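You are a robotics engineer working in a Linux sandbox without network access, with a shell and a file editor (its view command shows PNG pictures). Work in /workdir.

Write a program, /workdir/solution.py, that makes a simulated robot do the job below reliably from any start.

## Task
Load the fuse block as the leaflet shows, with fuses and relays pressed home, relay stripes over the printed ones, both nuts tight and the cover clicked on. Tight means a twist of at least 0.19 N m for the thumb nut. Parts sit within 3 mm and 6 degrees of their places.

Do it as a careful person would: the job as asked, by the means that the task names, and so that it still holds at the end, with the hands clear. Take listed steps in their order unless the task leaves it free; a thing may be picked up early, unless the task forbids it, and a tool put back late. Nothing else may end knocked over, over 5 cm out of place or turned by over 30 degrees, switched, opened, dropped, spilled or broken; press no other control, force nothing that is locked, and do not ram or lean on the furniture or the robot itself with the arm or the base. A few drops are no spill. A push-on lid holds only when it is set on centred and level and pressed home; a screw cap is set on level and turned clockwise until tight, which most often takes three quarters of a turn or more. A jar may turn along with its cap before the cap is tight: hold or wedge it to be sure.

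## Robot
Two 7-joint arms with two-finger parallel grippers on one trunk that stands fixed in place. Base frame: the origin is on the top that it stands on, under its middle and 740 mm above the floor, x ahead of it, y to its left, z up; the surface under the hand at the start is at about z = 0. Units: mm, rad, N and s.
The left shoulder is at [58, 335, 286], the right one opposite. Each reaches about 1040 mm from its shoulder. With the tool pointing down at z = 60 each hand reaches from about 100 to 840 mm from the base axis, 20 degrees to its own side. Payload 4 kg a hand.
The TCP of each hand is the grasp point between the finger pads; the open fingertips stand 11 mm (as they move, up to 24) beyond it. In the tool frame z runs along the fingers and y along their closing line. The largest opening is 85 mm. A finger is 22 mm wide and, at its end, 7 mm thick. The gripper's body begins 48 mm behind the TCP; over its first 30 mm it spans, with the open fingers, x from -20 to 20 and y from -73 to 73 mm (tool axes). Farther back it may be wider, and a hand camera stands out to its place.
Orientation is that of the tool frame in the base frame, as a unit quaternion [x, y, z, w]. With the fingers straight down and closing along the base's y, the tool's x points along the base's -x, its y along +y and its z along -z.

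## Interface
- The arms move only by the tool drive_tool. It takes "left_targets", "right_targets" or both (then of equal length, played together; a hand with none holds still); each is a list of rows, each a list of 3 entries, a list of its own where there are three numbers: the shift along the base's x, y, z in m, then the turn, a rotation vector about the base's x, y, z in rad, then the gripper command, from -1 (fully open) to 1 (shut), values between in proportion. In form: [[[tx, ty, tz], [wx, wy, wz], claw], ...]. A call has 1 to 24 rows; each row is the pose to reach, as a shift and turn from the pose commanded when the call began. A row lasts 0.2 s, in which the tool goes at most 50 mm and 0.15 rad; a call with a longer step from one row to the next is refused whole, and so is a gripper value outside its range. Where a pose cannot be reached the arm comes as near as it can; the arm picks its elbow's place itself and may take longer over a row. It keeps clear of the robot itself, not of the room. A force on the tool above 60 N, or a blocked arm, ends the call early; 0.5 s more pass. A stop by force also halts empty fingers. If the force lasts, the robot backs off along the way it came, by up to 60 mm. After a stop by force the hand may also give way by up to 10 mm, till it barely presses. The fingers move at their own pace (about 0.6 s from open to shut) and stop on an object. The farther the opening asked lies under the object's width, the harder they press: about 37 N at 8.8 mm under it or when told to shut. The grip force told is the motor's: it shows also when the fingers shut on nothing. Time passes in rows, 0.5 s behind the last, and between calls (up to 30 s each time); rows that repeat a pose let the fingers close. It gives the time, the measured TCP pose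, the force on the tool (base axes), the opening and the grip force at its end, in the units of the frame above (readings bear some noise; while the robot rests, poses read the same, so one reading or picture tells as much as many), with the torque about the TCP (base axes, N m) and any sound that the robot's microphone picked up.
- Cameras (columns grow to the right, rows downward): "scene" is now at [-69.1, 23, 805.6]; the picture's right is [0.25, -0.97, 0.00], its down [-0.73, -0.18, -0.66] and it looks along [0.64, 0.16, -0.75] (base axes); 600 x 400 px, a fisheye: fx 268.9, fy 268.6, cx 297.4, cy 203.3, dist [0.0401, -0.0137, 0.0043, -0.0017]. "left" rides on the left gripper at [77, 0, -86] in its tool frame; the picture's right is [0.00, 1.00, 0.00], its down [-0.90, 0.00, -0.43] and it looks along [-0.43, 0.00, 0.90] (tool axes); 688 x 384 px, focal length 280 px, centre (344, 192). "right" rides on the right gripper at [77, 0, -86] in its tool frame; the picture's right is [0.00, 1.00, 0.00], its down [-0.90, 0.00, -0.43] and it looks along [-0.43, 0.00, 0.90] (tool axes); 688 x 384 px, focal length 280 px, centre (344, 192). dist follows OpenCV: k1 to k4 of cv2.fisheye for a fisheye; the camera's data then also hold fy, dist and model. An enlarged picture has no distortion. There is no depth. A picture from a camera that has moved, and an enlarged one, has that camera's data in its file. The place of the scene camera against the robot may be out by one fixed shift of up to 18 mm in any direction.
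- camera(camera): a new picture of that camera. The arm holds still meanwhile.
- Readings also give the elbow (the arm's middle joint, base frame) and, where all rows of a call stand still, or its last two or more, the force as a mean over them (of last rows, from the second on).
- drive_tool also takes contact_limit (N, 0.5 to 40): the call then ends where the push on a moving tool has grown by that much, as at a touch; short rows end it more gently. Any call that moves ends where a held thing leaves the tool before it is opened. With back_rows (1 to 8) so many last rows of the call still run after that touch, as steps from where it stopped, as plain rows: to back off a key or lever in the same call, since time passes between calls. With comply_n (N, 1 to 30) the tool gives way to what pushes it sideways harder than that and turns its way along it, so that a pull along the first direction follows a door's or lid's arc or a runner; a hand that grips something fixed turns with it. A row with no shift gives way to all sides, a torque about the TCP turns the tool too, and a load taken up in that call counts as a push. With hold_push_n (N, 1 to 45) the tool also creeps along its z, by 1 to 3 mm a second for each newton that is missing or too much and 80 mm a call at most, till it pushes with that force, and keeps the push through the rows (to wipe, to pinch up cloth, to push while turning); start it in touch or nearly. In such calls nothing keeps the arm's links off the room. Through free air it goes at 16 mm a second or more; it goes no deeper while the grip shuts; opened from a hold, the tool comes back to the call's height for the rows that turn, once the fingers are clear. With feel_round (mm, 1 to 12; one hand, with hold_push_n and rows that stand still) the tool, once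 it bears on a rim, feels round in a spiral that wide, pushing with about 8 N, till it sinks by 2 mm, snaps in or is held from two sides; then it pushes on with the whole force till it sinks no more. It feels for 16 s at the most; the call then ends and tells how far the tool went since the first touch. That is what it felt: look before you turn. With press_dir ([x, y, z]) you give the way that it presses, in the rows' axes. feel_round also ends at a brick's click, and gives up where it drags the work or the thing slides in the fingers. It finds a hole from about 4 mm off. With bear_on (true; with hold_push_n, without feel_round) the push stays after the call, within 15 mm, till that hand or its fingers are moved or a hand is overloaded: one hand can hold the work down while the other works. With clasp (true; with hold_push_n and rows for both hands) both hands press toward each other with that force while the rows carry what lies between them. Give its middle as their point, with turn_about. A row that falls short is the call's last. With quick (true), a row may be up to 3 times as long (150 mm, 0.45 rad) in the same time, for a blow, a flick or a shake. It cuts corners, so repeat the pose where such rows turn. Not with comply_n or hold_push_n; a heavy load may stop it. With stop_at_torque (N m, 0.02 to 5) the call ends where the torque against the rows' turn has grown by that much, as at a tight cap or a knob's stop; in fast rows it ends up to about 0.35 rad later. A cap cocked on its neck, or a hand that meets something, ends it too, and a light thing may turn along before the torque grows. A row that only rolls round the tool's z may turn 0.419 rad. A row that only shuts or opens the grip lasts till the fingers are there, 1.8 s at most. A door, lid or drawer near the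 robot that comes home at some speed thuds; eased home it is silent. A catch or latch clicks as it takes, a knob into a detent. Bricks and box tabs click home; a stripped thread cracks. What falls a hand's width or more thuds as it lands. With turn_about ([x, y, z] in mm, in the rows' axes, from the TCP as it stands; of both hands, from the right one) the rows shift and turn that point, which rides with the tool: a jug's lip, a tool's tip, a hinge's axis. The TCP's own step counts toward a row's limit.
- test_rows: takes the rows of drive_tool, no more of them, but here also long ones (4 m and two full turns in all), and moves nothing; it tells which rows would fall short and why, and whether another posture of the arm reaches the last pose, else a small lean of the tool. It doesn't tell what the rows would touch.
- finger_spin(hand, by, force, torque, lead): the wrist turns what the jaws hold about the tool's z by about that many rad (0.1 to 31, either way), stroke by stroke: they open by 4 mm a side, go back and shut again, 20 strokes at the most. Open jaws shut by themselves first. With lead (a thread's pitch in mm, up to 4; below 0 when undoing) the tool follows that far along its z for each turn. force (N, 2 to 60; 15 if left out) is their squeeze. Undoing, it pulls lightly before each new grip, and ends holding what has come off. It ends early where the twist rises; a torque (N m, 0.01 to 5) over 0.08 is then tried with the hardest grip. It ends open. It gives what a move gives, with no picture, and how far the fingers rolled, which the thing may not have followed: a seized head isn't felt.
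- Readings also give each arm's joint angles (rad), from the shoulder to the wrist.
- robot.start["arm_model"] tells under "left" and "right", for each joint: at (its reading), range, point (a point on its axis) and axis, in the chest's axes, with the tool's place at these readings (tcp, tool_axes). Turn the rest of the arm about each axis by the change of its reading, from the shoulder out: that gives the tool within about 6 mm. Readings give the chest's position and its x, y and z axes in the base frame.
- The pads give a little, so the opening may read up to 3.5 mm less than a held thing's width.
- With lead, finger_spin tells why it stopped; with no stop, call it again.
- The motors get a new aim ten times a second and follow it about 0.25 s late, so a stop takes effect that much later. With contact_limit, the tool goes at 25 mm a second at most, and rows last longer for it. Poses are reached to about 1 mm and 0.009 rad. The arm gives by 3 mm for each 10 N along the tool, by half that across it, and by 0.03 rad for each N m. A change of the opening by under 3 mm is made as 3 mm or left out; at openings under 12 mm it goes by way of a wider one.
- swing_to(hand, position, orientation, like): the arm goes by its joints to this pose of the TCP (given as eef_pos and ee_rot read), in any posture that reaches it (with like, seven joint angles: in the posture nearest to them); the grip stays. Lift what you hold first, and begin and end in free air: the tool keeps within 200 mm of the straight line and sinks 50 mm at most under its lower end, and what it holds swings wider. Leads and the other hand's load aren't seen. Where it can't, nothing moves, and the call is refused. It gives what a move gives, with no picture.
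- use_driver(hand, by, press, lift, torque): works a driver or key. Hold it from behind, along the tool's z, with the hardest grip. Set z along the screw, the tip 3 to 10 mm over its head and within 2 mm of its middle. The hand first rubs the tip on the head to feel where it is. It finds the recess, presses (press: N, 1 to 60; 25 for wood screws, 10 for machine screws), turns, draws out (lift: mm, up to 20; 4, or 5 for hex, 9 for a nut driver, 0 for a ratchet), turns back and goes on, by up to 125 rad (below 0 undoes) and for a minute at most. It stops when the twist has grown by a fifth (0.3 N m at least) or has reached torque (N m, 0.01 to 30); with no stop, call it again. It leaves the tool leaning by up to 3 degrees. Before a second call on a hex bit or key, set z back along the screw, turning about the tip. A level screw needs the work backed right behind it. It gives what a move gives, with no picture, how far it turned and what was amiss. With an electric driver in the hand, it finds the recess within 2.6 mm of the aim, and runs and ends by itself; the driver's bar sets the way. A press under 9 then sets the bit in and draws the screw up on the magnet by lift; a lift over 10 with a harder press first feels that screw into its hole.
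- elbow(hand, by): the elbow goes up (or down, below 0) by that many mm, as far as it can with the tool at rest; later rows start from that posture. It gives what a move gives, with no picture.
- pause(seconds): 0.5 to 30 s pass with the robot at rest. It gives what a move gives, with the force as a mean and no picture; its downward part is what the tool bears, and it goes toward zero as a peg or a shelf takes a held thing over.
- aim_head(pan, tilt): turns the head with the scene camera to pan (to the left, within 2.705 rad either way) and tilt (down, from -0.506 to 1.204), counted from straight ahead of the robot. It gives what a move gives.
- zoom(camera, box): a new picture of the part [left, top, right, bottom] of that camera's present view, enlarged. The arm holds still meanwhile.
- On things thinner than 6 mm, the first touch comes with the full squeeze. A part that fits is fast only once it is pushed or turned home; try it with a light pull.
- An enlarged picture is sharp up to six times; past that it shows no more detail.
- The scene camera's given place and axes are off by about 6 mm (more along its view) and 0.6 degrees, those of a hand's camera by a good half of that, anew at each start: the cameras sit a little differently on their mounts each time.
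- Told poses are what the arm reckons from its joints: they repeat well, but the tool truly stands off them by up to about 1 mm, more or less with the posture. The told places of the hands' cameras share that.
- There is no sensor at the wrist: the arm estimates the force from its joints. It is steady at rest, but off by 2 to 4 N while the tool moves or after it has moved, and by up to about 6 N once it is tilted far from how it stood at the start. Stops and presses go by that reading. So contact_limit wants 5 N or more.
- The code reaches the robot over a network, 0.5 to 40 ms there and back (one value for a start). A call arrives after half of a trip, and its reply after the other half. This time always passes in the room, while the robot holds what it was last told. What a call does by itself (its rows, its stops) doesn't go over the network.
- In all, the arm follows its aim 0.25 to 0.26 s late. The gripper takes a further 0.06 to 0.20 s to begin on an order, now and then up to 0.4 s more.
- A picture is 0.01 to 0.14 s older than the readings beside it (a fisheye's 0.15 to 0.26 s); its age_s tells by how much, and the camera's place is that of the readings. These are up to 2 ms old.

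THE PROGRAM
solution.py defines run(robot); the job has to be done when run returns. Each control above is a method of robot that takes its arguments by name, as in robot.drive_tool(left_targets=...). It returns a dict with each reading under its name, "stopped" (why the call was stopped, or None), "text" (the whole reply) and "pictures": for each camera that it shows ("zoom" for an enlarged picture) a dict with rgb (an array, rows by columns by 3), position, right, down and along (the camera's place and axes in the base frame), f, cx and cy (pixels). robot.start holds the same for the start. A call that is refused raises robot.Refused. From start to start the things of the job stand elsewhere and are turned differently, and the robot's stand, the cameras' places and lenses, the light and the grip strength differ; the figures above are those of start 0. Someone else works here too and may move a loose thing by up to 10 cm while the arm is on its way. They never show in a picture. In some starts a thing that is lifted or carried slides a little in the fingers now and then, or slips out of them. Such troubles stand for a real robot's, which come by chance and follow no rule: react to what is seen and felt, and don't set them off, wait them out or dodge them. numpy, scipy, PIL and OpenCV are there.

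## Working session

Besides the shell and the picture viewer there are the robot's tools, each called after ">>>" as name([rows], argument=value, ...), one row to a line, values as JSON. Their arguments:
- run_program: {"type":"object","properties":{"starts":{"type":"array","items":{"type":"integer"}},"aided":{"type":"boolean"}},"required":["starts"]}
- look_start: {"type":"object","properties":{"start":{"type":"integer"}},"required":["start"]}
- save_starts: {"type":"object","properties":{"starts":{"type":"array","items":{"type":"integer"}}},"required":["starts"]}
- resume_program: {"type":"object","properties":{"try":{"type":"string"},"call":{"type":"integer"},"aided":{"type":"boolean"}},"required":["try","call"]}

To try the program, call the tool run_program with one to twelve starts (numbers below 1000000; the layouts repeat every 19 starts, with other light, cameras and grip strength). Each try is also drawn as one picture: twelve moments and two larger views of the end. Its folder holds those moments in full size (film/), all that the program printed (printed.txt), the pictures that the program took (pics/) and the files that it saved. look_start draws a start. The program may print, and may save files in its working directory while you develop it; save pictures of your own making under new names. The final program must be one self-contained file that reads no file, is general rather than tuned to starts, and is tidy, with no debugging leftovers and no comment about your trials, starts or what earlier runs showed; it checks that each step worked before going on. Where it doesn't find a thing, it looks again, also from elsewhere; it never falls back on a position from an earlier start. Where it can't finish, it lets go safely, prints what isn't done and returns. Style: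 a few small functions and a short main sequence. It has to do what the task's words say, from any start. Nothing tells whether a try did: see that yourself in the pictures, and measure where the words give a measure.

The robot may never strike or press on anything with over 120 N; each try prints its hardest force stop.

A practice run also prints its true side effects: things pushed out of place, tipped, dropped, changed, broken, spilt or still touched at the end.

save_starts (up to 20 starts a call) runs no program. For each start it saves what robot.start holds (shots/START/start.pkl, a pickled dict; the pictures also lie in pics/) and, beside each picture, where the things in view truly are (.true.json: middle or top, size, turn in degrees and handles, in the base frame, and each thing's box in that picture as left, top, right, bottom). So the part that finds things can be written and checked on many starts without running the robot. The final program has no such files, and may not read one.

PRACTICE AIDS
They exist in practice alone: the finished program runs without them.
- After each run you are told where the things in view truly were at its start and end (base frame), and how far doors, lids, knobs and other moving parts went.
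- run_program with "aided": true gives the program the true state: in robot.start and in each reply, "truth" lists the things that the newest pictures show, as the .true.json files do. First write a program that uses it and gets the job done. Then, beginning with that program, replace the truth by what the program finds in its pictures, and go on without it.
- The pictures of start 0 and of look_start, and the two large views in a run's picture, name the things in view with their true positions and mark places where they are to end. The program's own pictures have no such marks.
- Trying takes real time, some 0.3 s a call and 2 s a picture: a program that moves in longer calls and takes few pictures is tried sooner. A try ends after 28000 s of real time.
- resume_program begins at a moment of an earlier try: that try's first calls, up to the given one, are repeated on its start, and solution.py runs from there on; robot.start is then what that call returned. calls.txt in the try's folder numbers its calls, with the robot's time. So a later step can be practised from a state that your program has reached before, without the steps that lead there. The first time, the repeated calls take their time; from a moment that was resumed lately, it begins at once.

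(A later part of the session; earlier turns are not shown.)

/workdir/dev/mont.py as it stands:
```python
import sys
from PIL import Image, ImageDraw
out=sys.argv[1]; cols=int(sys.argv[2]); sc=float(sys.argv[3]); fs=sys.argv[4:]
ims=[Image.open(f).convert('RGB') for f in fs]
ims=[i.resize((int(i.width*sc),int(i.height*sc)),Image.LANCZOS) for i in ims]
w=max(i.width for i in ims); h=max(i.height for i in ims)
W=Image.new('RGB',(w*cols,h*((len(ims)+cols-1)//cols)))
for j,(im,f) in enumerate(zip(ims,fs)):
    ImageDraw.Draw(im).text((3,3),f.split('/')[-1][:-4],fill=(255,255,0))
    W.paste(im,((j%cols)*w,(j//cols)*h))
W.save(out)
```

View /workdir/pics/m.png

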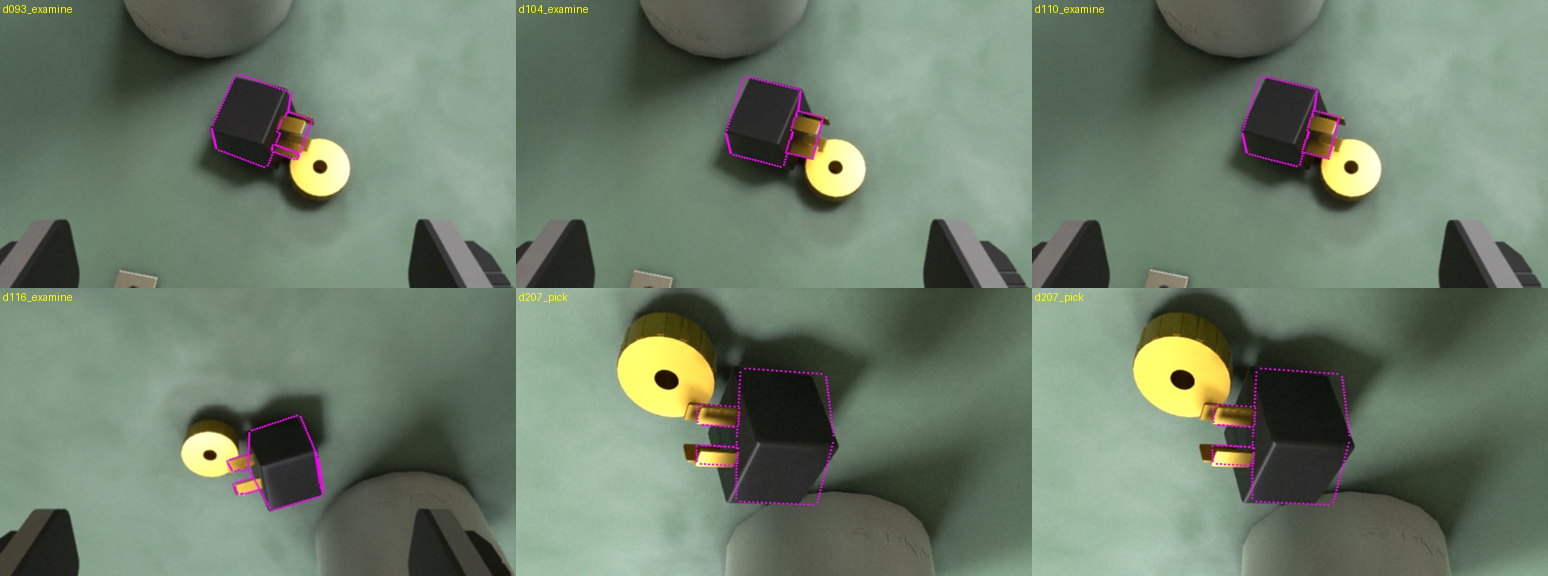

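```bash
cd /workdir; cat dev/t40.py; grep -n -E "PRINT|PLAN" runs/045_start66/log.txt | sed -n '12,80p' | cut -c1-150
```

```text
import sys; sys.path.insert(0,'/workdir/dev')
from off import *
import off
R=Run('045_start66'); st=ALL[12]; kind=st.kind
for c in (1309,1395,1624):
    b=R.survey(c,12); l=[l for l in R.L if '] examine' in l and R.num(l)==c][0]; pt=np.array(re.search(r'at \[([^\]]*)\]',l).group(1).split(),float)*(1,1,0)
    best=None
    for arm in b.arms:
        v=R.view(c,arm); off.look_at=lambda *a:(arm,v); s=examine(b,kind,pt,5); put(arm,arm.parked)
        if s: best=s
    s=best; up=upward(s.pose)
    for lean,flip,arm in product((45,-45),(1,-1),b.arms):
        g=pinch(kind,up,X,flip,lean); tool=s.pose@g.tool
        print(lean,flip,arm.name,'crowd',[crowding(kind,s,tool,g.width+2*m) for m in (6,3)],'low',lowest(moved(tool,HAND_BODY)).round(),'reach',arm.reaches(tool,laden(kind,g)),'Z.z',(Z@g.tool[:3,2]).round(2),'landing',landing(b,arm,st,s.pose,g) is not None if Z@g.tool[:3,2]<0 else '-')
147:[532|857] PRINT green fuse 7: stopped (left hand): the held thing left the tool; the commanded pose is now the measured one
153:[546|877] PLAN green fuse 7 left w 30.0 m 6 z [-0. -0. -1.] landing None
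156:[560|903] PRINT green fuse 7: stopped (left hand): the held thing left the tool; the commanded pose is now the measured one
161:[575|924] PLAN green fuse 7 left w 30.0 m 6 z [ 0. -0. -1.] landing None
165:[606|981] PRINT green fuse 7: stopped (right hand): the held thing left the tool; the commanded pose is now the measured one
170:[620|1001] PLAN green fuse 7 left w 30.0 m 6 z [ 0.  0. -1.] landing None
185:[673|1087] PLAN red fuse 8 left w 30.0 m 6 z [ 0.  0. -1.] landing None
201:[738|1181] PLAN blue fuse 9 left w 30.0 m 6 z [ 0.  0. -1.] landing None
216:[797|1273] PLAN relay 1 right w 27.7 m 6 z [-0. -0. -1.] landing None
238:[875|1398] PLAN relay 2 right w 27.7 m 3 z [-0.17  0.19 -0.97] landing (array([ 320., -513.,   14.]), array([1., 0., 0.]))
245:[895|1440] PLAN relay 2 right w 27.7 m 6 z [ 0.   -0.01 -1.  ] landing None
261:[973|1557] PLAN relay 3 right w 38.01 m 3 z [ 0. -0. -1.] landing (array([ 380., -513.,   14.]), array([1., 0., 0.]))
263:[978|1572] PRINT relay 3: the part is no longer there
268:[987|1593] PLAN relay 3 right w 27.7 m 6 z [-0. -0. -1.] landing None
284:[1058|1696] PLAN main link right w 18.0 m 6 z [-0.37  0.34 -0.87] landing (array([ 230., -260.,    0.]), array([0., 0., 1.]))
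291:[1080|1739] PLAN main link left w 18.0 m 6 z [-0.  0. -1.] landing None
294:[1091|1760] PRINT main link: stopped (left hand): the held thing left the tool; the commanded pose is now the measured one
299:[1105|1779] PLAN main link right w 0 m 0 z [-0. -0. -1.] landing (array([ 263., -172.,    0.]), array([0., 0., 1.]))
301:[1110|1787] PRINT main link: the part is no longer there
308:[1123|1807] PLAN main link right w 0 m 0 z [ 0.  0. -1.] landing (array([ 268., -190.,    0.]), array([0., 0., 1.]))
310:[1128|1817] PRINT main link: the part is no longer there
315:[1138|1833] PLAN main link right w 0 m 0 z [-0.  0. -1.] landing (array([ 263., -164.,    0.]), array([0., 0., 1.]))
340:[1224|1986] PLAN main link right w 0 m 0 z [-0. -0. -1.] landing (array([ 248., -141.,    9.]), array([0., 1., 0.]))
363:[1309|2123] PLAN main link right w 0 m 0 z [ 0. -0. -1.] landing (array([281., -90.,   9.]), array([0., 1., 0.]))
386:[1395|2261] PLAN main link right w 0 m 0 z [-0. -0. -1.] landing (array([ 231., -132.,    9.]), array([0., 1., 0.]))
417:[1535|2497] PLAN main link right w 0 m 0 z [-0. -0. -1.] landing (array([286., -84.,   9.]), array([0., 1., 0.]))
440:[1624|2641] PLAN main link right w 0 m 0 z [-0. -0. -1.] landing (array([ 253., -139.,    9.]), array([0., 1., 0.]))
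466:[1726|2808] PLAN main link right w 0 m 0 z [ 0. -0. -1.] landing (array([250., -70.,   9.]), array([0., 1., 0.]))
497:[1863|3041] PLAN main link right w 0 m 0 z [-0. -0. -1.] landing (array([ 261., -130.,    9.]), array([0., 1., 0.]))
523:[1967|3214] PLAN main link right w 0 m 0 z [-0.  0. -1.] landing (array([251., -68.,   9.]), array([0., 1., 0.]))
554:[2106|3458] PLAN main link right w 0 m 0 z [-0.  0. -1.] landing (array([ 242., -130.,    9.]), array([0., 1., 0.]))
585:[2249|3708] PLAN main link right w 0 m 0 z [ 0. -0. -1.] landing (array([291., -84.,   9.]), array([0., 1., 0.]))
609:[2340|3865] PLAN main link right w 0 m 0 z [-0. -0. -1.] landing (array([ 237., -131.,    9.]), array([0., 1., 0.]))
617:[2357|3905] PLAN nut 1 right w 26.0 m 6 z [-0.23  0.12 -0.97] landing (array([ 320., -500.,    0.]), array([0., 0., 1.]))
620:[2364|3916] PRINT nut 1: stopped in row 4 (right hand): the held thing left the tool; the commanded pose is now the measured one
625:[2376|3930] PLAN nut 1 right w 26.0 m 6 z [-0.23  0.12 -0.97] landing (array([ 320., -500.,    0.]), array([0., 0., 1.]))
628:[2383|3941] PRINT nut 1: stopped in row 6 (right hand): the held thing left the tool; the commanded pose is now the measured one
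649:[2466|4067] PLAN nut 1 right w 26.0 m 6 z [ 0.04  0.5  -0.87] landing (array([  80., -200.,    0.]), array([0., 0., 1.]))
656:[2496|4127] PLAN nut 1 left w 26.0 m 6 z [ 0.  0. -1.] landing None
751:[2875|4777] PLAN nut 2 right w 0 m 0 z [-0.57 -0.   -0.82] landing (array([ 179., -402.,   14.]), array([-0., -0., -1.]))
759:[2895|4814] PLAN nut 2 right w 0 m 0 z [-0.57 -0.   -0.82] landing (array([ 170., -459.,   14.]), array([-0., -0., -1.]))
778:[2957|4923] PLAN nut 2 right w 0 m 0 z [ 0.    0.34 -0.94] landing (array([ 180., -516.,   14.]), array([-0., -0., -1.]))
798:[3024|5040] PLAN nut 2 right w 0 m 0 z [-0.34 -0.   -0.94] landing (array([ 227., -496.,   14.]), array([-0., -0., -1.]))
854:[3241|5397] PLAN nut 2 right w 0 m 0 z [-0.34  0.   -0.94] landing (array([ 281., -518.,   14.]), array([-0., -0., -1.]))
863:[3257|5426] PLAN nut 2 right w 0 m 0 z [-0.  0. -1.] landing (array([ 289., -458.,   14.]), array([-0., -0., -1.]))
872:[3273|5451] PLAN nut 2 right w 0 m 0 z [-0. -0. -1.] landing (array([ 299., -526.,   14.]), array([-0., -0., -1.]))
881:[3289|5477] PLAN nut 2 right w 0 m 0 z [ 0.  0. -1.] landing (array([ 287., -457.,   14.]), array([-0., -0., -1.]))
890:[3305|5504] PLAN nut 2 right w 0 m 0 z [ 0. -0. -1.] landing (array([ 301., -525.,   14.]), array([-0., -0., -1.]))
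899:[3321|5538] PLAN nut 2 right w 0 m 0 z [ 0.  0. -1.] landing (array([ 289., -454.,   14.]), array([-0., -0., -1.]))
908:[3337|5574] PLAN nut 2 right w 0 m 0 z [-0.  0. -1.] landing (array([ 299., -518.,   14.]), array([-0., -0., -1.]))
917:[3353|5599] PLAN nut 2 right w 0 m 0 z [ 0.  0. -1.] landing (array([ 354., -530.,   14.]), array([-0., -0., -1.]))
926:[3369|5623] PLAN nut 2 right w 0 m 0 z [ 0.  0. -1.] landing (array([ 334., -467.,   14.]), array([-0., -0., -1.]))
935:[3385|5650] PLAN nut 2 right w 0 m 0 z [-0. -0. -1.] landing (array([ 280., -452.,   14.]), array([-0., -0., -1.]))
944:[3401|5677] PLAN nut 2 right w 0 m 0 z [ 0. -0. -1.] landing (array([ 293., -512.,   14.]), array([-0., -0., -1.]))
953:[3417|5704] PLAN nut 2 right w 0 m 0 z [ 0.  0. -1.] landing (array([ 322., -452.,   14.]), array([-0., -0., -1.]))
963:[3442|5752] PLAN fuse puller right w 12.0 m 3 z [-0.01 -0.01 -1.  ] landing (array([ 410., -470.,    0.]), array([0., 0., 1.]))
966:[3449|5771] PRINT fuse puller: the fingers came down on something
986:[3517|5888] PLAN fuse puller left w 18.0 m 6 z [ 0.49 -0.05 -0.87] landing (array([ 260., -230.,    0.]), array([0., 0., 1.]))
988:[3526|5904] PRINT fuse puller: the part is no longer there
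1009:[3597|6018] PLAN fuse puller right w 0 m 0 z [ 0. -0. -1.] landing (array([ 304., -257.,    0.]), array([0., 0., 1.]))
1019:[3624|6072] PLAN fuse puller left w 18.0 m 6 z [ 0.27 -0.02 -0.96] landing (array([ 260., -260.,    0.]), array([0., 0., 1.]))
1021:[3635|6091] PRINT fuse puller: the fingers missed the part
1042:[3709|6211] PLAN fuse puller right w 18.0 m 6 z [-0.51 -0.01 -0.86] landing (array([ 260., -260.,    0.]), array([0., 0., 1.]))
1044:[3717|6227] PRINT fuse puller: the fingers missed the part
1062:[3779|6334] PLAN fuse puller left w 18.0 m 6 z [ 0.5  -0.03 -0.86] landing (array([ 260., -260.,    0.]), array([0., 0., 1.]))
1064:[3787|6349] PRINT fuse puller: the part is no longer there
1080:[3844|6449] PLAN fuse puller right w 18.0 m 6 z [ 0.01 -0.01 -1.  ] landing None
1083:[3851|6464] PRINT fuse puller: the fingers came down on something
1088:[3862|6483] PLAN cover left w 41.0 m 6 z [-0.  0. -1.] landing None
```

```bash
cd /workdir; grep -H -E "PLAN.*z \[[^]]*-0\.(7[0-9]?|6[89])\]" runs/0[34]*/log.txt | cut -c1-170 | head -20; echo; grep -H -E "pick d[0-9]+ q 0\.[6-9].*up \[-?0\. +-?0\. +-1\.\]" runs/0[34]*/log.txt | cut -c1-150 | awk -F: '{print $1}' | uniq -c; echo; for r in runs/04[345]*; do echo -n "$r: "; grep "PRINT.*held thing left" $r/log.txt | sed -E 's/.*PRINT ([a-z ]+)[0-9]*:.*/\1/' | awk '{printf "%s,", $NF}'; echo; done
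```

```text
runs/033_start21/log.txt:[463|797] PLAN green fuse 7 left w 30.0 m 6 z [-0.33  0.62 -0.71] landing (array([ 99., 130.,   5.]), array([1., 0., 0.]))
runs/033_start21/log.txt:[896|1604] PLAN relay 3 right w 38.01 m 3 z [-0.66 -0.26 -0.71] landing (array([ 101., -161.,   14.]), array([1., 0., 0.]))
runs/033_start21/log.txt:[917|1644] PLAN relay 3 right w 38.01 m 6 z [-0.65 -0.27 -0.71] landing (array([ 101., -161.,   14.]), array([1., 0., 0.]))
runs/033_start21/log.txt:[938|1684] PLAN relay 3 right w 38.01 m 6 z [-0.65 -0.27 -0.71] landing (array([ 101., -161.,   14.]), array([1., 0., 0.]))
runs/033_start21/log.txt:[960|1724] PLAN relay 3 right w 38.01 m 6 z [-0.65 -0.27 -0.71] landing (array([ 101., -161.,   14.]), array([1., 0., 0.]))
runs/033_start21/log.txt:[1121|2000] PLAN relay 3 right w 38.01 m 6 z [-0.65 -0.27 -0.71] landing (array([ 101., -161.,   14.]), array([1., 0., 0.]))
runs/033_start21/log.txt:[1284|2279] PLAN relay 3 right w 38.01 m 3 z [-0.65 -0.27 -0.71] landing (array([ 101., -161.,   14.]), array([1., 0., 0.]))
runs/033_start21/log.txt:[1721|3047] PLAN nut 2 right w 26.0 m 3 z [ 0.27 -0.66 -0.71] landing (array([ 380., -260.,    0.]), array([0., 0., 1.]))
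runs/033_start21/log.txt:[1834|3260] PLAN nut 2 right w 26.0 m 6 z [-0.67 -0.22 -0.71] landing (array([ 230., -320.,    0.]), array([0., 0., 1.]))
runs/033_start21/log.txt:[1863|3308] PLAN nut 2 right w 26.0 m 6 z [-0.67 -0.22 -0.71] landing (array([ 230., -320.,    0.]), array([0., 0., 1.]))
runs/033_start28/log.txt:[1292|2062] PLAN relay 3 right w 27.7 m 6 z [-0.5   0.5  -0.71] landing (array([ 307., -470.,   14.]), array([1., 0., 0.]))
runs/033_start28/log.txt:[2369|3755] PLAN fuse puller right w 12.0 m 6 z [-0.7  -0.12 -0.71] landing (array([ 398., -488.,    9.]), array([0., 1., 0.]))
runs/033_start28/log.txt:[2503|3959] PLAN fuse puller right w 12.0 m 6 z [-0.7  -0.13 -0.71] landing (array([ 398., -488.,    9.]), array([0., 1., 0.]))
runs/033_start28/log.txt:[2525|3992] PLAN fuse puller right w 12.0 m 6 z [-0.69 -0.14 -0.71] landing (array([ 398., -488.,    9.]), array([0., 1., 0.]))
runs/033_start29/log.txt:[2744|4615] PLAN fuse puller left w 18.0 m 6 z [-0.71  0.03 -0.71] landing (array([182., -38.,   6.]), array([-1., -0., -0.]))
runs/033_start29/log.txt:[2761|4644] PLAN fuse puller left w 18.0 m 6 z [-0.71  0.03 -0.71] landing (array([182., -38.,   6.]), array([-1., -0., -0.]))
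runs/033_start29/log.txt:[2778|4673] PLAN fuse puller left w 18.0 m 6 z [-0.71  0.03 -0.71] landing (array([182., -38.,   6.]), array([1., 0., 0.]))
runs/033_start29/log.txt:[2795|4697] PLAN fuse puller left w 18.0 m 6 z [-0.71  0.03 -0.71] landing (array([182., -38.,   6.]), array([1., 0., 0.]))
runs/033_start29/log.txt:[2812|4726] PLAN fuse puller left w 18.0 m 6 z [-0.71  0.02 -0.71] landing (array([182., -38.,   6.]), array([1., 0., 0.]))
runs/033_start29/log.txt:[2846|4784] PLAN fuse puller left w 18.0 m 6 z [-0.71  0.03 -0.71] landing (array([182., -38.,   6.]), array([-1., -0., -0.]))

      1 runs/033_start21/log.txt
      6 runs/045_start65/log.txt
     16 runs/045_start66/log.txt

runs/043_start46: 
runs/044_start50: fuse,
runs/045_start43: 
runs/045_start48: 
runs/045_start49: fuse,
runs/045_start52: 
runs/045_start54: 
runs/045_start55: 
runs/045_start56: 
runs/045_start57: 
runs/045_start59: 
runs/045_start65: 
runs/045_start66: fuse,fuse,fuse,fuse,link,nut,nut,
runs/045_start69: fuse,fuse,nut,
```

```bash
cd /workdir; for r in runs/03[3-9]* runs/04*; do n=$(grep -c "PLAN" $r/log.txt 2>/dev/null); [ "$n" -gt 10 ] 2>/dev/null || continue; echo -n "$r ($n): "; grep "PRINT.*held thing left" $r/log.txt | sed -E 's/.*PRINT ([a-z ]+)[0-9]*: .*/\1/' | awk '{printf "%s,", $NF}'; echo; done 2>/dev/null; sed -n '612,660p' runs/045_start66/log.txt | cut -c1-150 | grep -v spots | head -20; sed -n '746,760p' runs/045_start66/log.txt | cut -c1-150
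```

```text
runs/033_start21 (35): fuse,nut,
runs/033_start24 (25): 
runs/033_start27 (27): relay,
runs/033_start28 (31): 
runs/033_start29 (32): 
runs/033_start30 (19): 
runs/033_start31 (21): relay,nut,
runs/033_start32 (31): fuse,
runs/033_start33 (22): nut,
runs/033_start35 (27): nut,nut,
runs/033_start36 (27): 
runs/033_start37 (30): 
runs/041_start38 (26): relay,
runs/041_start39 (19): 
runs/041_start40 (23): fuse,
runs/041_start41 (22): fuse,fuse,
runs/041_start42 (23): fuse,fuse,
runs/041_start44 (19): 
runs/041_start45 (23): fuse,fuse,fuse,
runs/041_start46 (23): fuse,relay,nut,
runs/041_start47 (31): 
runs/041_start50 (20): fuse,fuse,
runs/041_start51 (23): 
runs/041_start53 (21): fuse,
runs/045_start43 (24): 
runs/045_start48 (22): 
runs/045_start49 (19): fuse,
runs/045_start52 (19): 
runs/045_start54 (19): 
runs/045_start55 (24): 
runs/045_start56 (25): 
runs/045_start57 (24): 
runs/045_start59 (22): 
runs/045_start65 (32): 
runs/045_start66 (64): fuse,fuse,fuse,fuse,link,nut,nut,
runs/045_start69 (20): fuse,fuse,nut,
[2347|3884] dragged [ 230.3 -129.3   41.9] [ 0.5  3.1 10.7]
[2354|3899] find 0.78
[2354|3899] survey d207 [ 377.1 -209.3    0.     0.     0.    88.7] cpu 136.02
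[2357|3905] examine d208 q 0.91 at [ 252.3 -472.7    9. ] up [0. 0. 1.] 337.15 0.7974161 0
[2357|3905] PLAN nut 1 right w 26.0 m 6 z [-0.23  0.12 -0.97] landing (array([ 320., -500.,    0.]), array([0., 0., 1.]))
[2360|3910] pick d209 q 0.95 at [ 253.2 -472.5    9. ] up [0. 0. 1.] 1 [ 0. -0.  1.]
[2364|3916]   call right drive_tool stopped in row 4 (right hand): the held thing left the tool; the commanded pose is now the measured one
[2364|3916] PRINT nut 1: stopped in row 4 (right hand): the held thing left the tool; the commanded pose is now the measured one
[2370|3923] find 0.79
[2370|3923] survey d210 [ 377.2 -209.4    0.     0.     0.    88.7] cpu 137.78
[2376|3930] examine d211 q 0.88 at [ 254.5 -472.2    9. ] up [0. 0. 1.] 337.43 0.8001762 0
[2376|3930] PLAN nut 1 right w 26.0 m 6 z [-0.23  0.12 -0.97] landing (array([ 320., -500.,    0.]), array([0., 0., 1.]))
[2379|3935] pick d212 q 0.93 at [ 255.2 -471.4    9. ] up [0. 0. 1.] 1 [ 0. -0.  1.]
[2383|3941]   call right drive_tool stopped in row 6 (right hand): the held thing left the tool; the commanded pose is now the measured one
[2383|3941] PRINT nut 1: stopped in row 6 (right hand): the held thing left the tool; the commanded pose is now the measured one
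[2389|3949] find 0.79
[2389|3949] survey d213 [ 377.1 -209.4    0.     0.     0.    88.7] cpu 139.45
[2398|3962] examine d214 q 0.9 at [ 133.8 -363.     5. ] up [-0. -0. -1.] 265.06 0.6831474 0
[2405|3974] examine d215 q 0.29 at [ 231.6 -612.9   32.9] up [1. 0. 0.] 1.94 0.0037229105 22
[2408|3978] examine d216 q 0.32 at [ 422.  -604.8   13. ] up [1. 0. 0.] 145.48 0.54775935 0
[2861|4750] seated d257 q 0.83 at [ 345.8 -164.3   39.2] up [0. 0. 1.] [-0.  0. -6.  0.  0.  0.]
[2871|4766] find 0.79
[2871|4766] survey d258 [ 377.6 -207.9    0.     0.     0.    88.8] cpu 155.77
[2871|4766] spots 155@135,-362 148@442,-617 60@345,-612 1@358,-119 -51@150,-264
[2875|4777] examine d259 q 0.92 at [ 133.5 -363.     5. ] up [-0. -0. -1.] 272.84 0.69160265 0
[2875|4777] PLAN nut 2 right w 0 m 0 z [-0.57 -0.   -0.82] landing (array([ 179., -402.,   14.]), array([-0., -0., -1.]))
[2882|4791] pick d260 q 0.95 at [ 134.1 -362.5    5. ] up [-0. -0. -1.] 1 [ 0.  0. -1.]
[2885|4796] drag [ 139.3 -362.9   38.6] [2.3 1.9 9.2]
[2886|4800] dragged [ 183.  -400.3   38.5] [0.3 3.3 9.2]
[2892|4806] find 0.78
[2892|4806] survey d261 [ 377.5 -207.9    0.     0.     0.    88.7] cpu 160.2
[2892|4806] spots 344@181,-398 147@442,-617 60@345,-614 1@358,-119 -52@150,-264
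[2895|4814] examine d262 q 0.94 at [ 180.1 -399.6    5. ] up [-0. -0. -1.] 301.72 0.68542016 0
[2895|4814] PLAN nut 2 right w 0 m 0 z [-0.57 -0.   -0.82] landing (array([ 170., -459.,   14.]), array([-0., -0., -1.]))
[2898|4820] pick d263 q 0.93 at [ 180.8 -398.     5. ] up [-0. -0. -1.] 1 [ 0. -0. -1.]
```

```bash
cd /workdir; sed -n '295,342p' runs/045_start66/log.txt | cut -c1-130 | grep -E "examine|pick|drag" | head -12; sed -n '958,1086p' runs/045_start66/log.txt | cut -c1-130 | grep -E "examine.* q 0\.[5-9]|pick|drag|PLAN|PRINT"
```

```text
[1105|1779] examine d139 q 0.62 at [ 319.5 -192.1    8.5] up [0. 0. 1.] 450.64 0.6061909 0
[1110|1787] pick d140 q 0.22 at [ 318.5 -192.7    7.9] up [0. 0. 1.] 2 [0.01 0.02 1.  ]
[1120|1802] examine d142 q 0.52 at [ 318.2 -185.3    8.5] up [0. 0. 1.] 455.15 0.61457413 0
[1123|1807] examine d143 q 0.57 at [ 328.4 -190.5    8.5] up [0. 0. 1.] 513.61 0.60789895 0
[1128|1817] pick d144 q 0.22 at [ 325.3 -189.4    8.3] up [0. 0. 1.] 2 [0.04 0.03 1.  ]
[1138|1833] examine d146 q 0.59 at [ 319.4 -184.8    8.5] up [0. 0. 1.] 421.48 0.5837632 0
[1143|1849] pick d147 q 0.69 at [ 320.1 -181.5   26.7] up [0. 0. 1.] 2 [-0.1  -0.05  0.99]
[1146|1854] drag [ 318.2 -178.9   59.6] [-0.3 -0.2 10.5]
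[1147|1858] dragged [ 262.5 -158.1   35.8] [ 0.5 -2.   0.8]
[1157|1879] examine d149 q 0.72 at [ 285.7 -180.7    9. ] up [0. 1. 0.] 190.23 0.5008715 0
[1160|1882] examine d150 q 0.61 at [ 285.4 -179.7    8.9] up [0. 1. 0.] 79.6 0.10554289 0
[1205|1962] examine d151 q 0.66 at [ 286.  -180.1    9. ] up [0. 1. 0.] 171.34 0.3910162 0
[3435|5737] examine d360 q 0.58 at [ 145.4 -260.8   29. ] up [0. 0. 1.] 246.6 0.47985563 0
[3442|5752] examine d361 q 0.61 at [ 361.5 -297.    37.7] up [0. 0. 1.] 159.13 0.6235596 9
[3442|5752] PLAN fuse puller right w 12.0 m 3 z [-0.01 -0.01 -1.  ] landing (array([ 410., -470.,    0.]), array([0., 0., 1.]))
[3447|5768] pick d362 q 0.55 at [ 364.  -296.5   37.3] up [0. 0. 1.] 2 [-0.03 -0.02  1.  ]
[3449|5771] PRINT fuse puller: the fingers came down on something
[3460|5796] examine d364 q 0.61 at [ 145.8 -260.6   29. ] up [0. 0. 1.] 234.2 0.45669895 0
[3473|5824] examine d366 q 0.6 at [ 145.5 -260.7   29. ] up [0. 0. 1.] 239.29 0.46553954 0
[3498|5866] examine d371 q 0.57 at [ 243.3 -599.1   29. ] up [0. 0. 1.] 12.41 0.053870257 0
[3517|5888] examine d376 q 0.71 at [ 363.7 -215.7   38.5] up [0. 0. 1.] 133.5 0.57148373 9
[3517|5888] PLAN fuse puller left w 18.0 m 6 z [ 0.49 -0.05 -0.87] landing (array([ 260., -230.,    0.]), array([0., 0., 1.]))
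[3526|5904] pick d377 q 0.19 at [ 362.9 -217.7   38.7] up [0. 0. 1.] 2 [-0.1   0.02  1.  ]
[3526|5904] PRINT fuse puller: the part is no longer there
[3537|5925] examine d379 q 0.6 at [ 145.6 -260.6   29. ] up [0. 0. 1.] 259.88 0.5112651 0
[3550|5953] examine d381 q 0.6 at [ 146.  -260.8   29. ] up [0. 0. 1.] 257.31 0.4977494 0
[3575|5993] examine d386 q 0.61 at [ 244.3 -595.4   50.7] up [0. 0. 1.] 16.88 0.064399526 22
[3588|6009] examine d389 q 0.51 at [534.6  -6.3   6. ] up [1. 0. 0.] 36.42 0.08384568 0
[3591|6012] examine d390 q 0.79 at [ 363.2 -211.2   50.8] up [0. 0. 1.] 135.56 0.53119147 22
[3597|6018] examine d392 q 0.7 at [ 363.6 -257.3   29. ] up [0. 0. 1.] 120.3 0.56345063 0
[3597|6018] PLAN fuse puller right w 0 m 0 z [ 0. -0. -1.] landing (array([ 304., -257.,    0.]), array([0., 0., 1.]))
[3602|6030] pick d393 q 0.34 at [ 360.8 -258.9   34.2] up [0. 0. 1.] 2 [-0.04 -0.02  1.  ]
[3605|6035] drag [ 364.2 -257.7   69.9] [2.4 1.8 9.3]
[3606|6039] dragged [ 303.1 -257.4   63.5] [0.2 2.2 0.7]
[3617|6058] examine d395 q 0.6 at [ 145.5 -260.4   29. ] up [0. 0. 1.] 238.28 0.46143302 0
[3624|6072] examine d396 q 0.6 at [ 361.4 -296.5   37.3] up [0. 0. 1.] 135.79 0.5674433 9
[3624|6072] PLAN fuse puller left w 18.0 m 6 z [ 0.27 -0.02 -0.96] landing (array([ 260., -260.,    0.]), array([0., 0., 1.]))
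[3632|6086] pick d397 q 0.33 at [ 359.1 -298.3   28.8] up [0. 0. 1.] 2 [-0.09 -0.02  1.  ]
[3635|6091] PRINT fuse puller: the fingers missed the part
[3649|6115] examine d399 q 0.62 at [ 145.6 -260.9   29. ] up [0. 0. 1.] 245.39 0.48649827 0
[3662|6144] examine d401 q 0.64 at [ 145.6 -260.6   29. ] up [0. 0. 1.] 249.54 0.49074727 0
[3687|6185] examine d406 q 0.65 at [ 244.3 -603.2   29. ] up [0. 0. 1.] 14.22 0.06536201 0
[3706|6208] examine d411 q 0.71 at [ 360.1 -251.2   29. ] up [0. 0. 1.] 106.14 0.504229 0
[3709|6211] examine d412 q 0.67 at [ 362.2 -244.6   50.1] up [0. 0. 1.] 182.43 0.59794813 22
[3709|6211] PLAN fuse puller right w 18.0 m 6 z [-0.51 -0.01 -0.86] landing (array([ 260., -260.,    0.]), array([0., 0., 1.]))
[3714|6222] pick d413 q 0.4 at [ 366.1 -245.2   49.4] up [0. 0. 1.] 2 [ 0.02 -0.13  0.99]
[3717|6227] PRINT fuse puller: the fingers missed the part
[3728|6248] examine d415 q 0.62 at [ 145.9 -260.8   29. ] up [0. 0. 1.] 255.54 0.5053145 0
[3741|6276] examine d417 q 0.63 at [ 145.8 -260.7   29. ] up [0. 0. 1.] 230.55 0.44438678 0
[3766|6317] examine d422 q 0.75 at [ 243.3 -595.9   38.1] up [0. 0. 1.] 20.97 0.09022275 9
[3779|6334] examine d425 q 0.63 at [ 356.9 -289.7   37.8] up [0. 0. 1.] 137.38 0.61466813 9
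[3779|6334] PLAN fuse puller left w 18.0 m 6 z [ 0.5  -0.03 -0.86] landing (array([ 260., -260.,    0.]), array([0., 0., 1.]))
[3787|6349] pick d426 q 0.22 at [ 359.1 -291.8   40.5] up [0. 0. 1.] 2 [-0.08  0.07  0.99]
[3787|6349] PRINT fuse puller: the part is no longer there
[3800|6372] examine d428 q 0.62 at [ 145.4 -260.5   29. ] up [0. 0. 1.] 238.01 0.4626907 0
[3813|6400] examine d430 q 0.61 at [ 145.7 -260.9   29. ] up [0. 0. 1.] 239.79 0.47259548 0
[3834|6436] examine d434 q 0.61 at [ 244.  -597.6   37.5] up [0. 0. 1.] 24.99 0.10509501 9
[3844|6449] examine d436 q 0.64 at [ 356.8 -290.5   37.6] up [0. 0. 1.] 138.52 0.6197946 9
[3844|6449] PLAN fuse puller right w 18.0 m 6 z [ 0.01 -0.01 -1.  ] landing None
[3849|6461] pick d437 q 0.46 at [ 358.4 -287.5   39.1] up [0. 0. 1.] 2 [ 0.04 -0.03  1.  ]
[3851|6464] PRINT fuse puller: the fingers came down on something
```

```bash
cd /workdir; R=runs/045_start66; python3 dev/mont.py pics/m.png 4 0.56 $R/d139* $R/d140* $R/d146* $R/d147* $R/d149* $R/d151* $R/d360* $R/d364* $R/d361* $R/d362* $R/d376* $R/d392*; grep -E "examine.* q" runs/045_start65/log.txt | awk '$5>0.5' | cut -c1-130 | head -40
```

```text
[49|100] examine d003 q 0.99 at [223.8 357.7   4.6] up [1. 0. 0.] 430.51 0.7680892 0
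[104|195] examine d011 q 0.95 at [101.9 198.5   4.6] up [1. 0. 0.] 439.03 0.80304694 0
[158|286] examine d019 q 0.95 at [159.1 303.    4.6] up [1. 0. 0.] 208.06 0.32408473 0
[165|301] examine d020 q 0.96 at [278.8 379.    4.6] up [1. 0. 0.] 486.09 0.870348 0
[185|337] examine d023 q 0.96 at [351.1 431.2   4.7] up [1. 0. 0.] 463.26 0.8416791 0
[219|404] examine d026 q 0.96 at [425.7 459.5   4.6] up [1. 0. 0.] 482.13 0.8019424 0
[264|490] examine d029 q 0.92 at [130.9 302.7   4.6] up [1. 0. 0.] 475.29 0.8101065 0
[315|598] examine d032 q 0.95 at [117.7 287.3   4.6] up [1. 0. 0.] 171.96 0.29249325 0
[341|636] examine d035 q 0.99 at [172.7 305.8   4.6] up [1. 0. 0.] 483.38 0.88015014 0
[367|689] examine d038 q 0.94 at [231.4 340.9   4.6] up [1. 0. 0.] 487.63 0.87397015 0
[424|780] examine d046 q 0.97 at [302.1 173.5   4.6] up [1. 0. 0.] 492.73 0.8763467 0
[525|962] examine d047 q 0.74 at [302.3 173.3   4.6] up [1. 0. 0.] 393.42 0.59058315 0
[565|1024] examine d050 q 0.99 at [302.6 173.3   4.6] up [1. 0. 0.] 489.67 0.86490625 0
[586|1060] examine d053 q 0.95 at [381.8 189.7   4.6] up [1. 0. 0.] 469.34 0.8487216 0
[646|1155] examine d064 q 0.9 at [186.8 186.9  11.2] up [-0. -0. -1.] 98.18 0.42835677 0
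[673|1202] examine d070 q 0.9 at [186.9 186.7  11.2] up [-0. -0. -1.] 96.15 0.41784137 0
[700|1257] examine d076 q 0.91 at [187.  187.   11.2] up [-0. -0. -1.] 98.98 0.43679047 0
[727|1301] examine d082 q 0.96 at [187.  187.9  11.3] up [-0. -0. -1.] 98.01 0.43423867 0
[754|1354] examine d088 q 0.97 at [187.4 188.5  11.2] up [-0. -0. -1.] 98.26 0.4179368 0
[781|1395] examine d094 q 0.92 at [187.  188.9  11.2] up [-0. -0. -1.] 100.2 0.43450987 0
[799|1435] examine d097 q 0.81 at [ 25.8 245.6   4.6] up [1. 0. 0.] 355.26 0.59541976 0
[830|1494] examine d100 q 0.93 at [-29.3 246.3   4.6] up [1. 0. 0.] 418.47 0.69791615 0
[865|1561] examine d103 q 0.98 at [231.3 249.4   4.6] up [1. 0. 0.] 287.16 0.5303056 0
[1182|2065] examine d113 q 0.98 at [132.1 123.7   4.6] up [1. 0. 0.] 451.09 0.80761003 0
[1483|2540] examine d123 q 0.75 at [124.2 -35.8  13.9] up [1. 0. 0.] 559.02 0.8185378 0
[1511|2595] examine d126 q 0.79 at [175.5  30.6  13.8] up [1. 0. 0.] 576.85 0.83396053 0
[1578|2708] examine d136 q 0.84 at [110.9  70.4  13.8] up [1. 0. 0.] 524.93 0.79686296 0
[1637|2805] examine d144 q 0.76 at [ 427.  -149.6   13.8] up [1. 0. 0.] 540.17 0.80520254 0
[1653|2832] examine d147 q 0.81 at [ 427.2 -149.5   13.8] up [1. 0. 0.] 539.45 0.7980001 0
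[1674|2869] examine d150 q 0.82 at [ 500.5 -199.6   13.8] up [1. 0. 0.] 520.94 0.7946072 0
[1735|2974] examine d160 q 0.77 at [  69.9 -172.2    8.5] up [0. 0. 1.] 459.38 0.61279464 0
[1761|3029] examine d167 q 0.96 at [ 346.5 -333.5    9. ] up [0. 0. 1.] 312.7 0.7388929 0
[2138|3666] examine d196 q 0.95 at [ 422.9 -238.8    9. ] up [0. 0. 1.] 286.74 0.6902759 0
[2523|4336] examine d226 q 0.72 at [ 294.1 -226.9   29. ] up [0. 0. 1.] 190.29 0.86378217 0
[2556|4403] examine d235 q 0.95 at [382.7 -14.   15. ] up [0. 0. 1.] 3831.66 0.77617353 0
```

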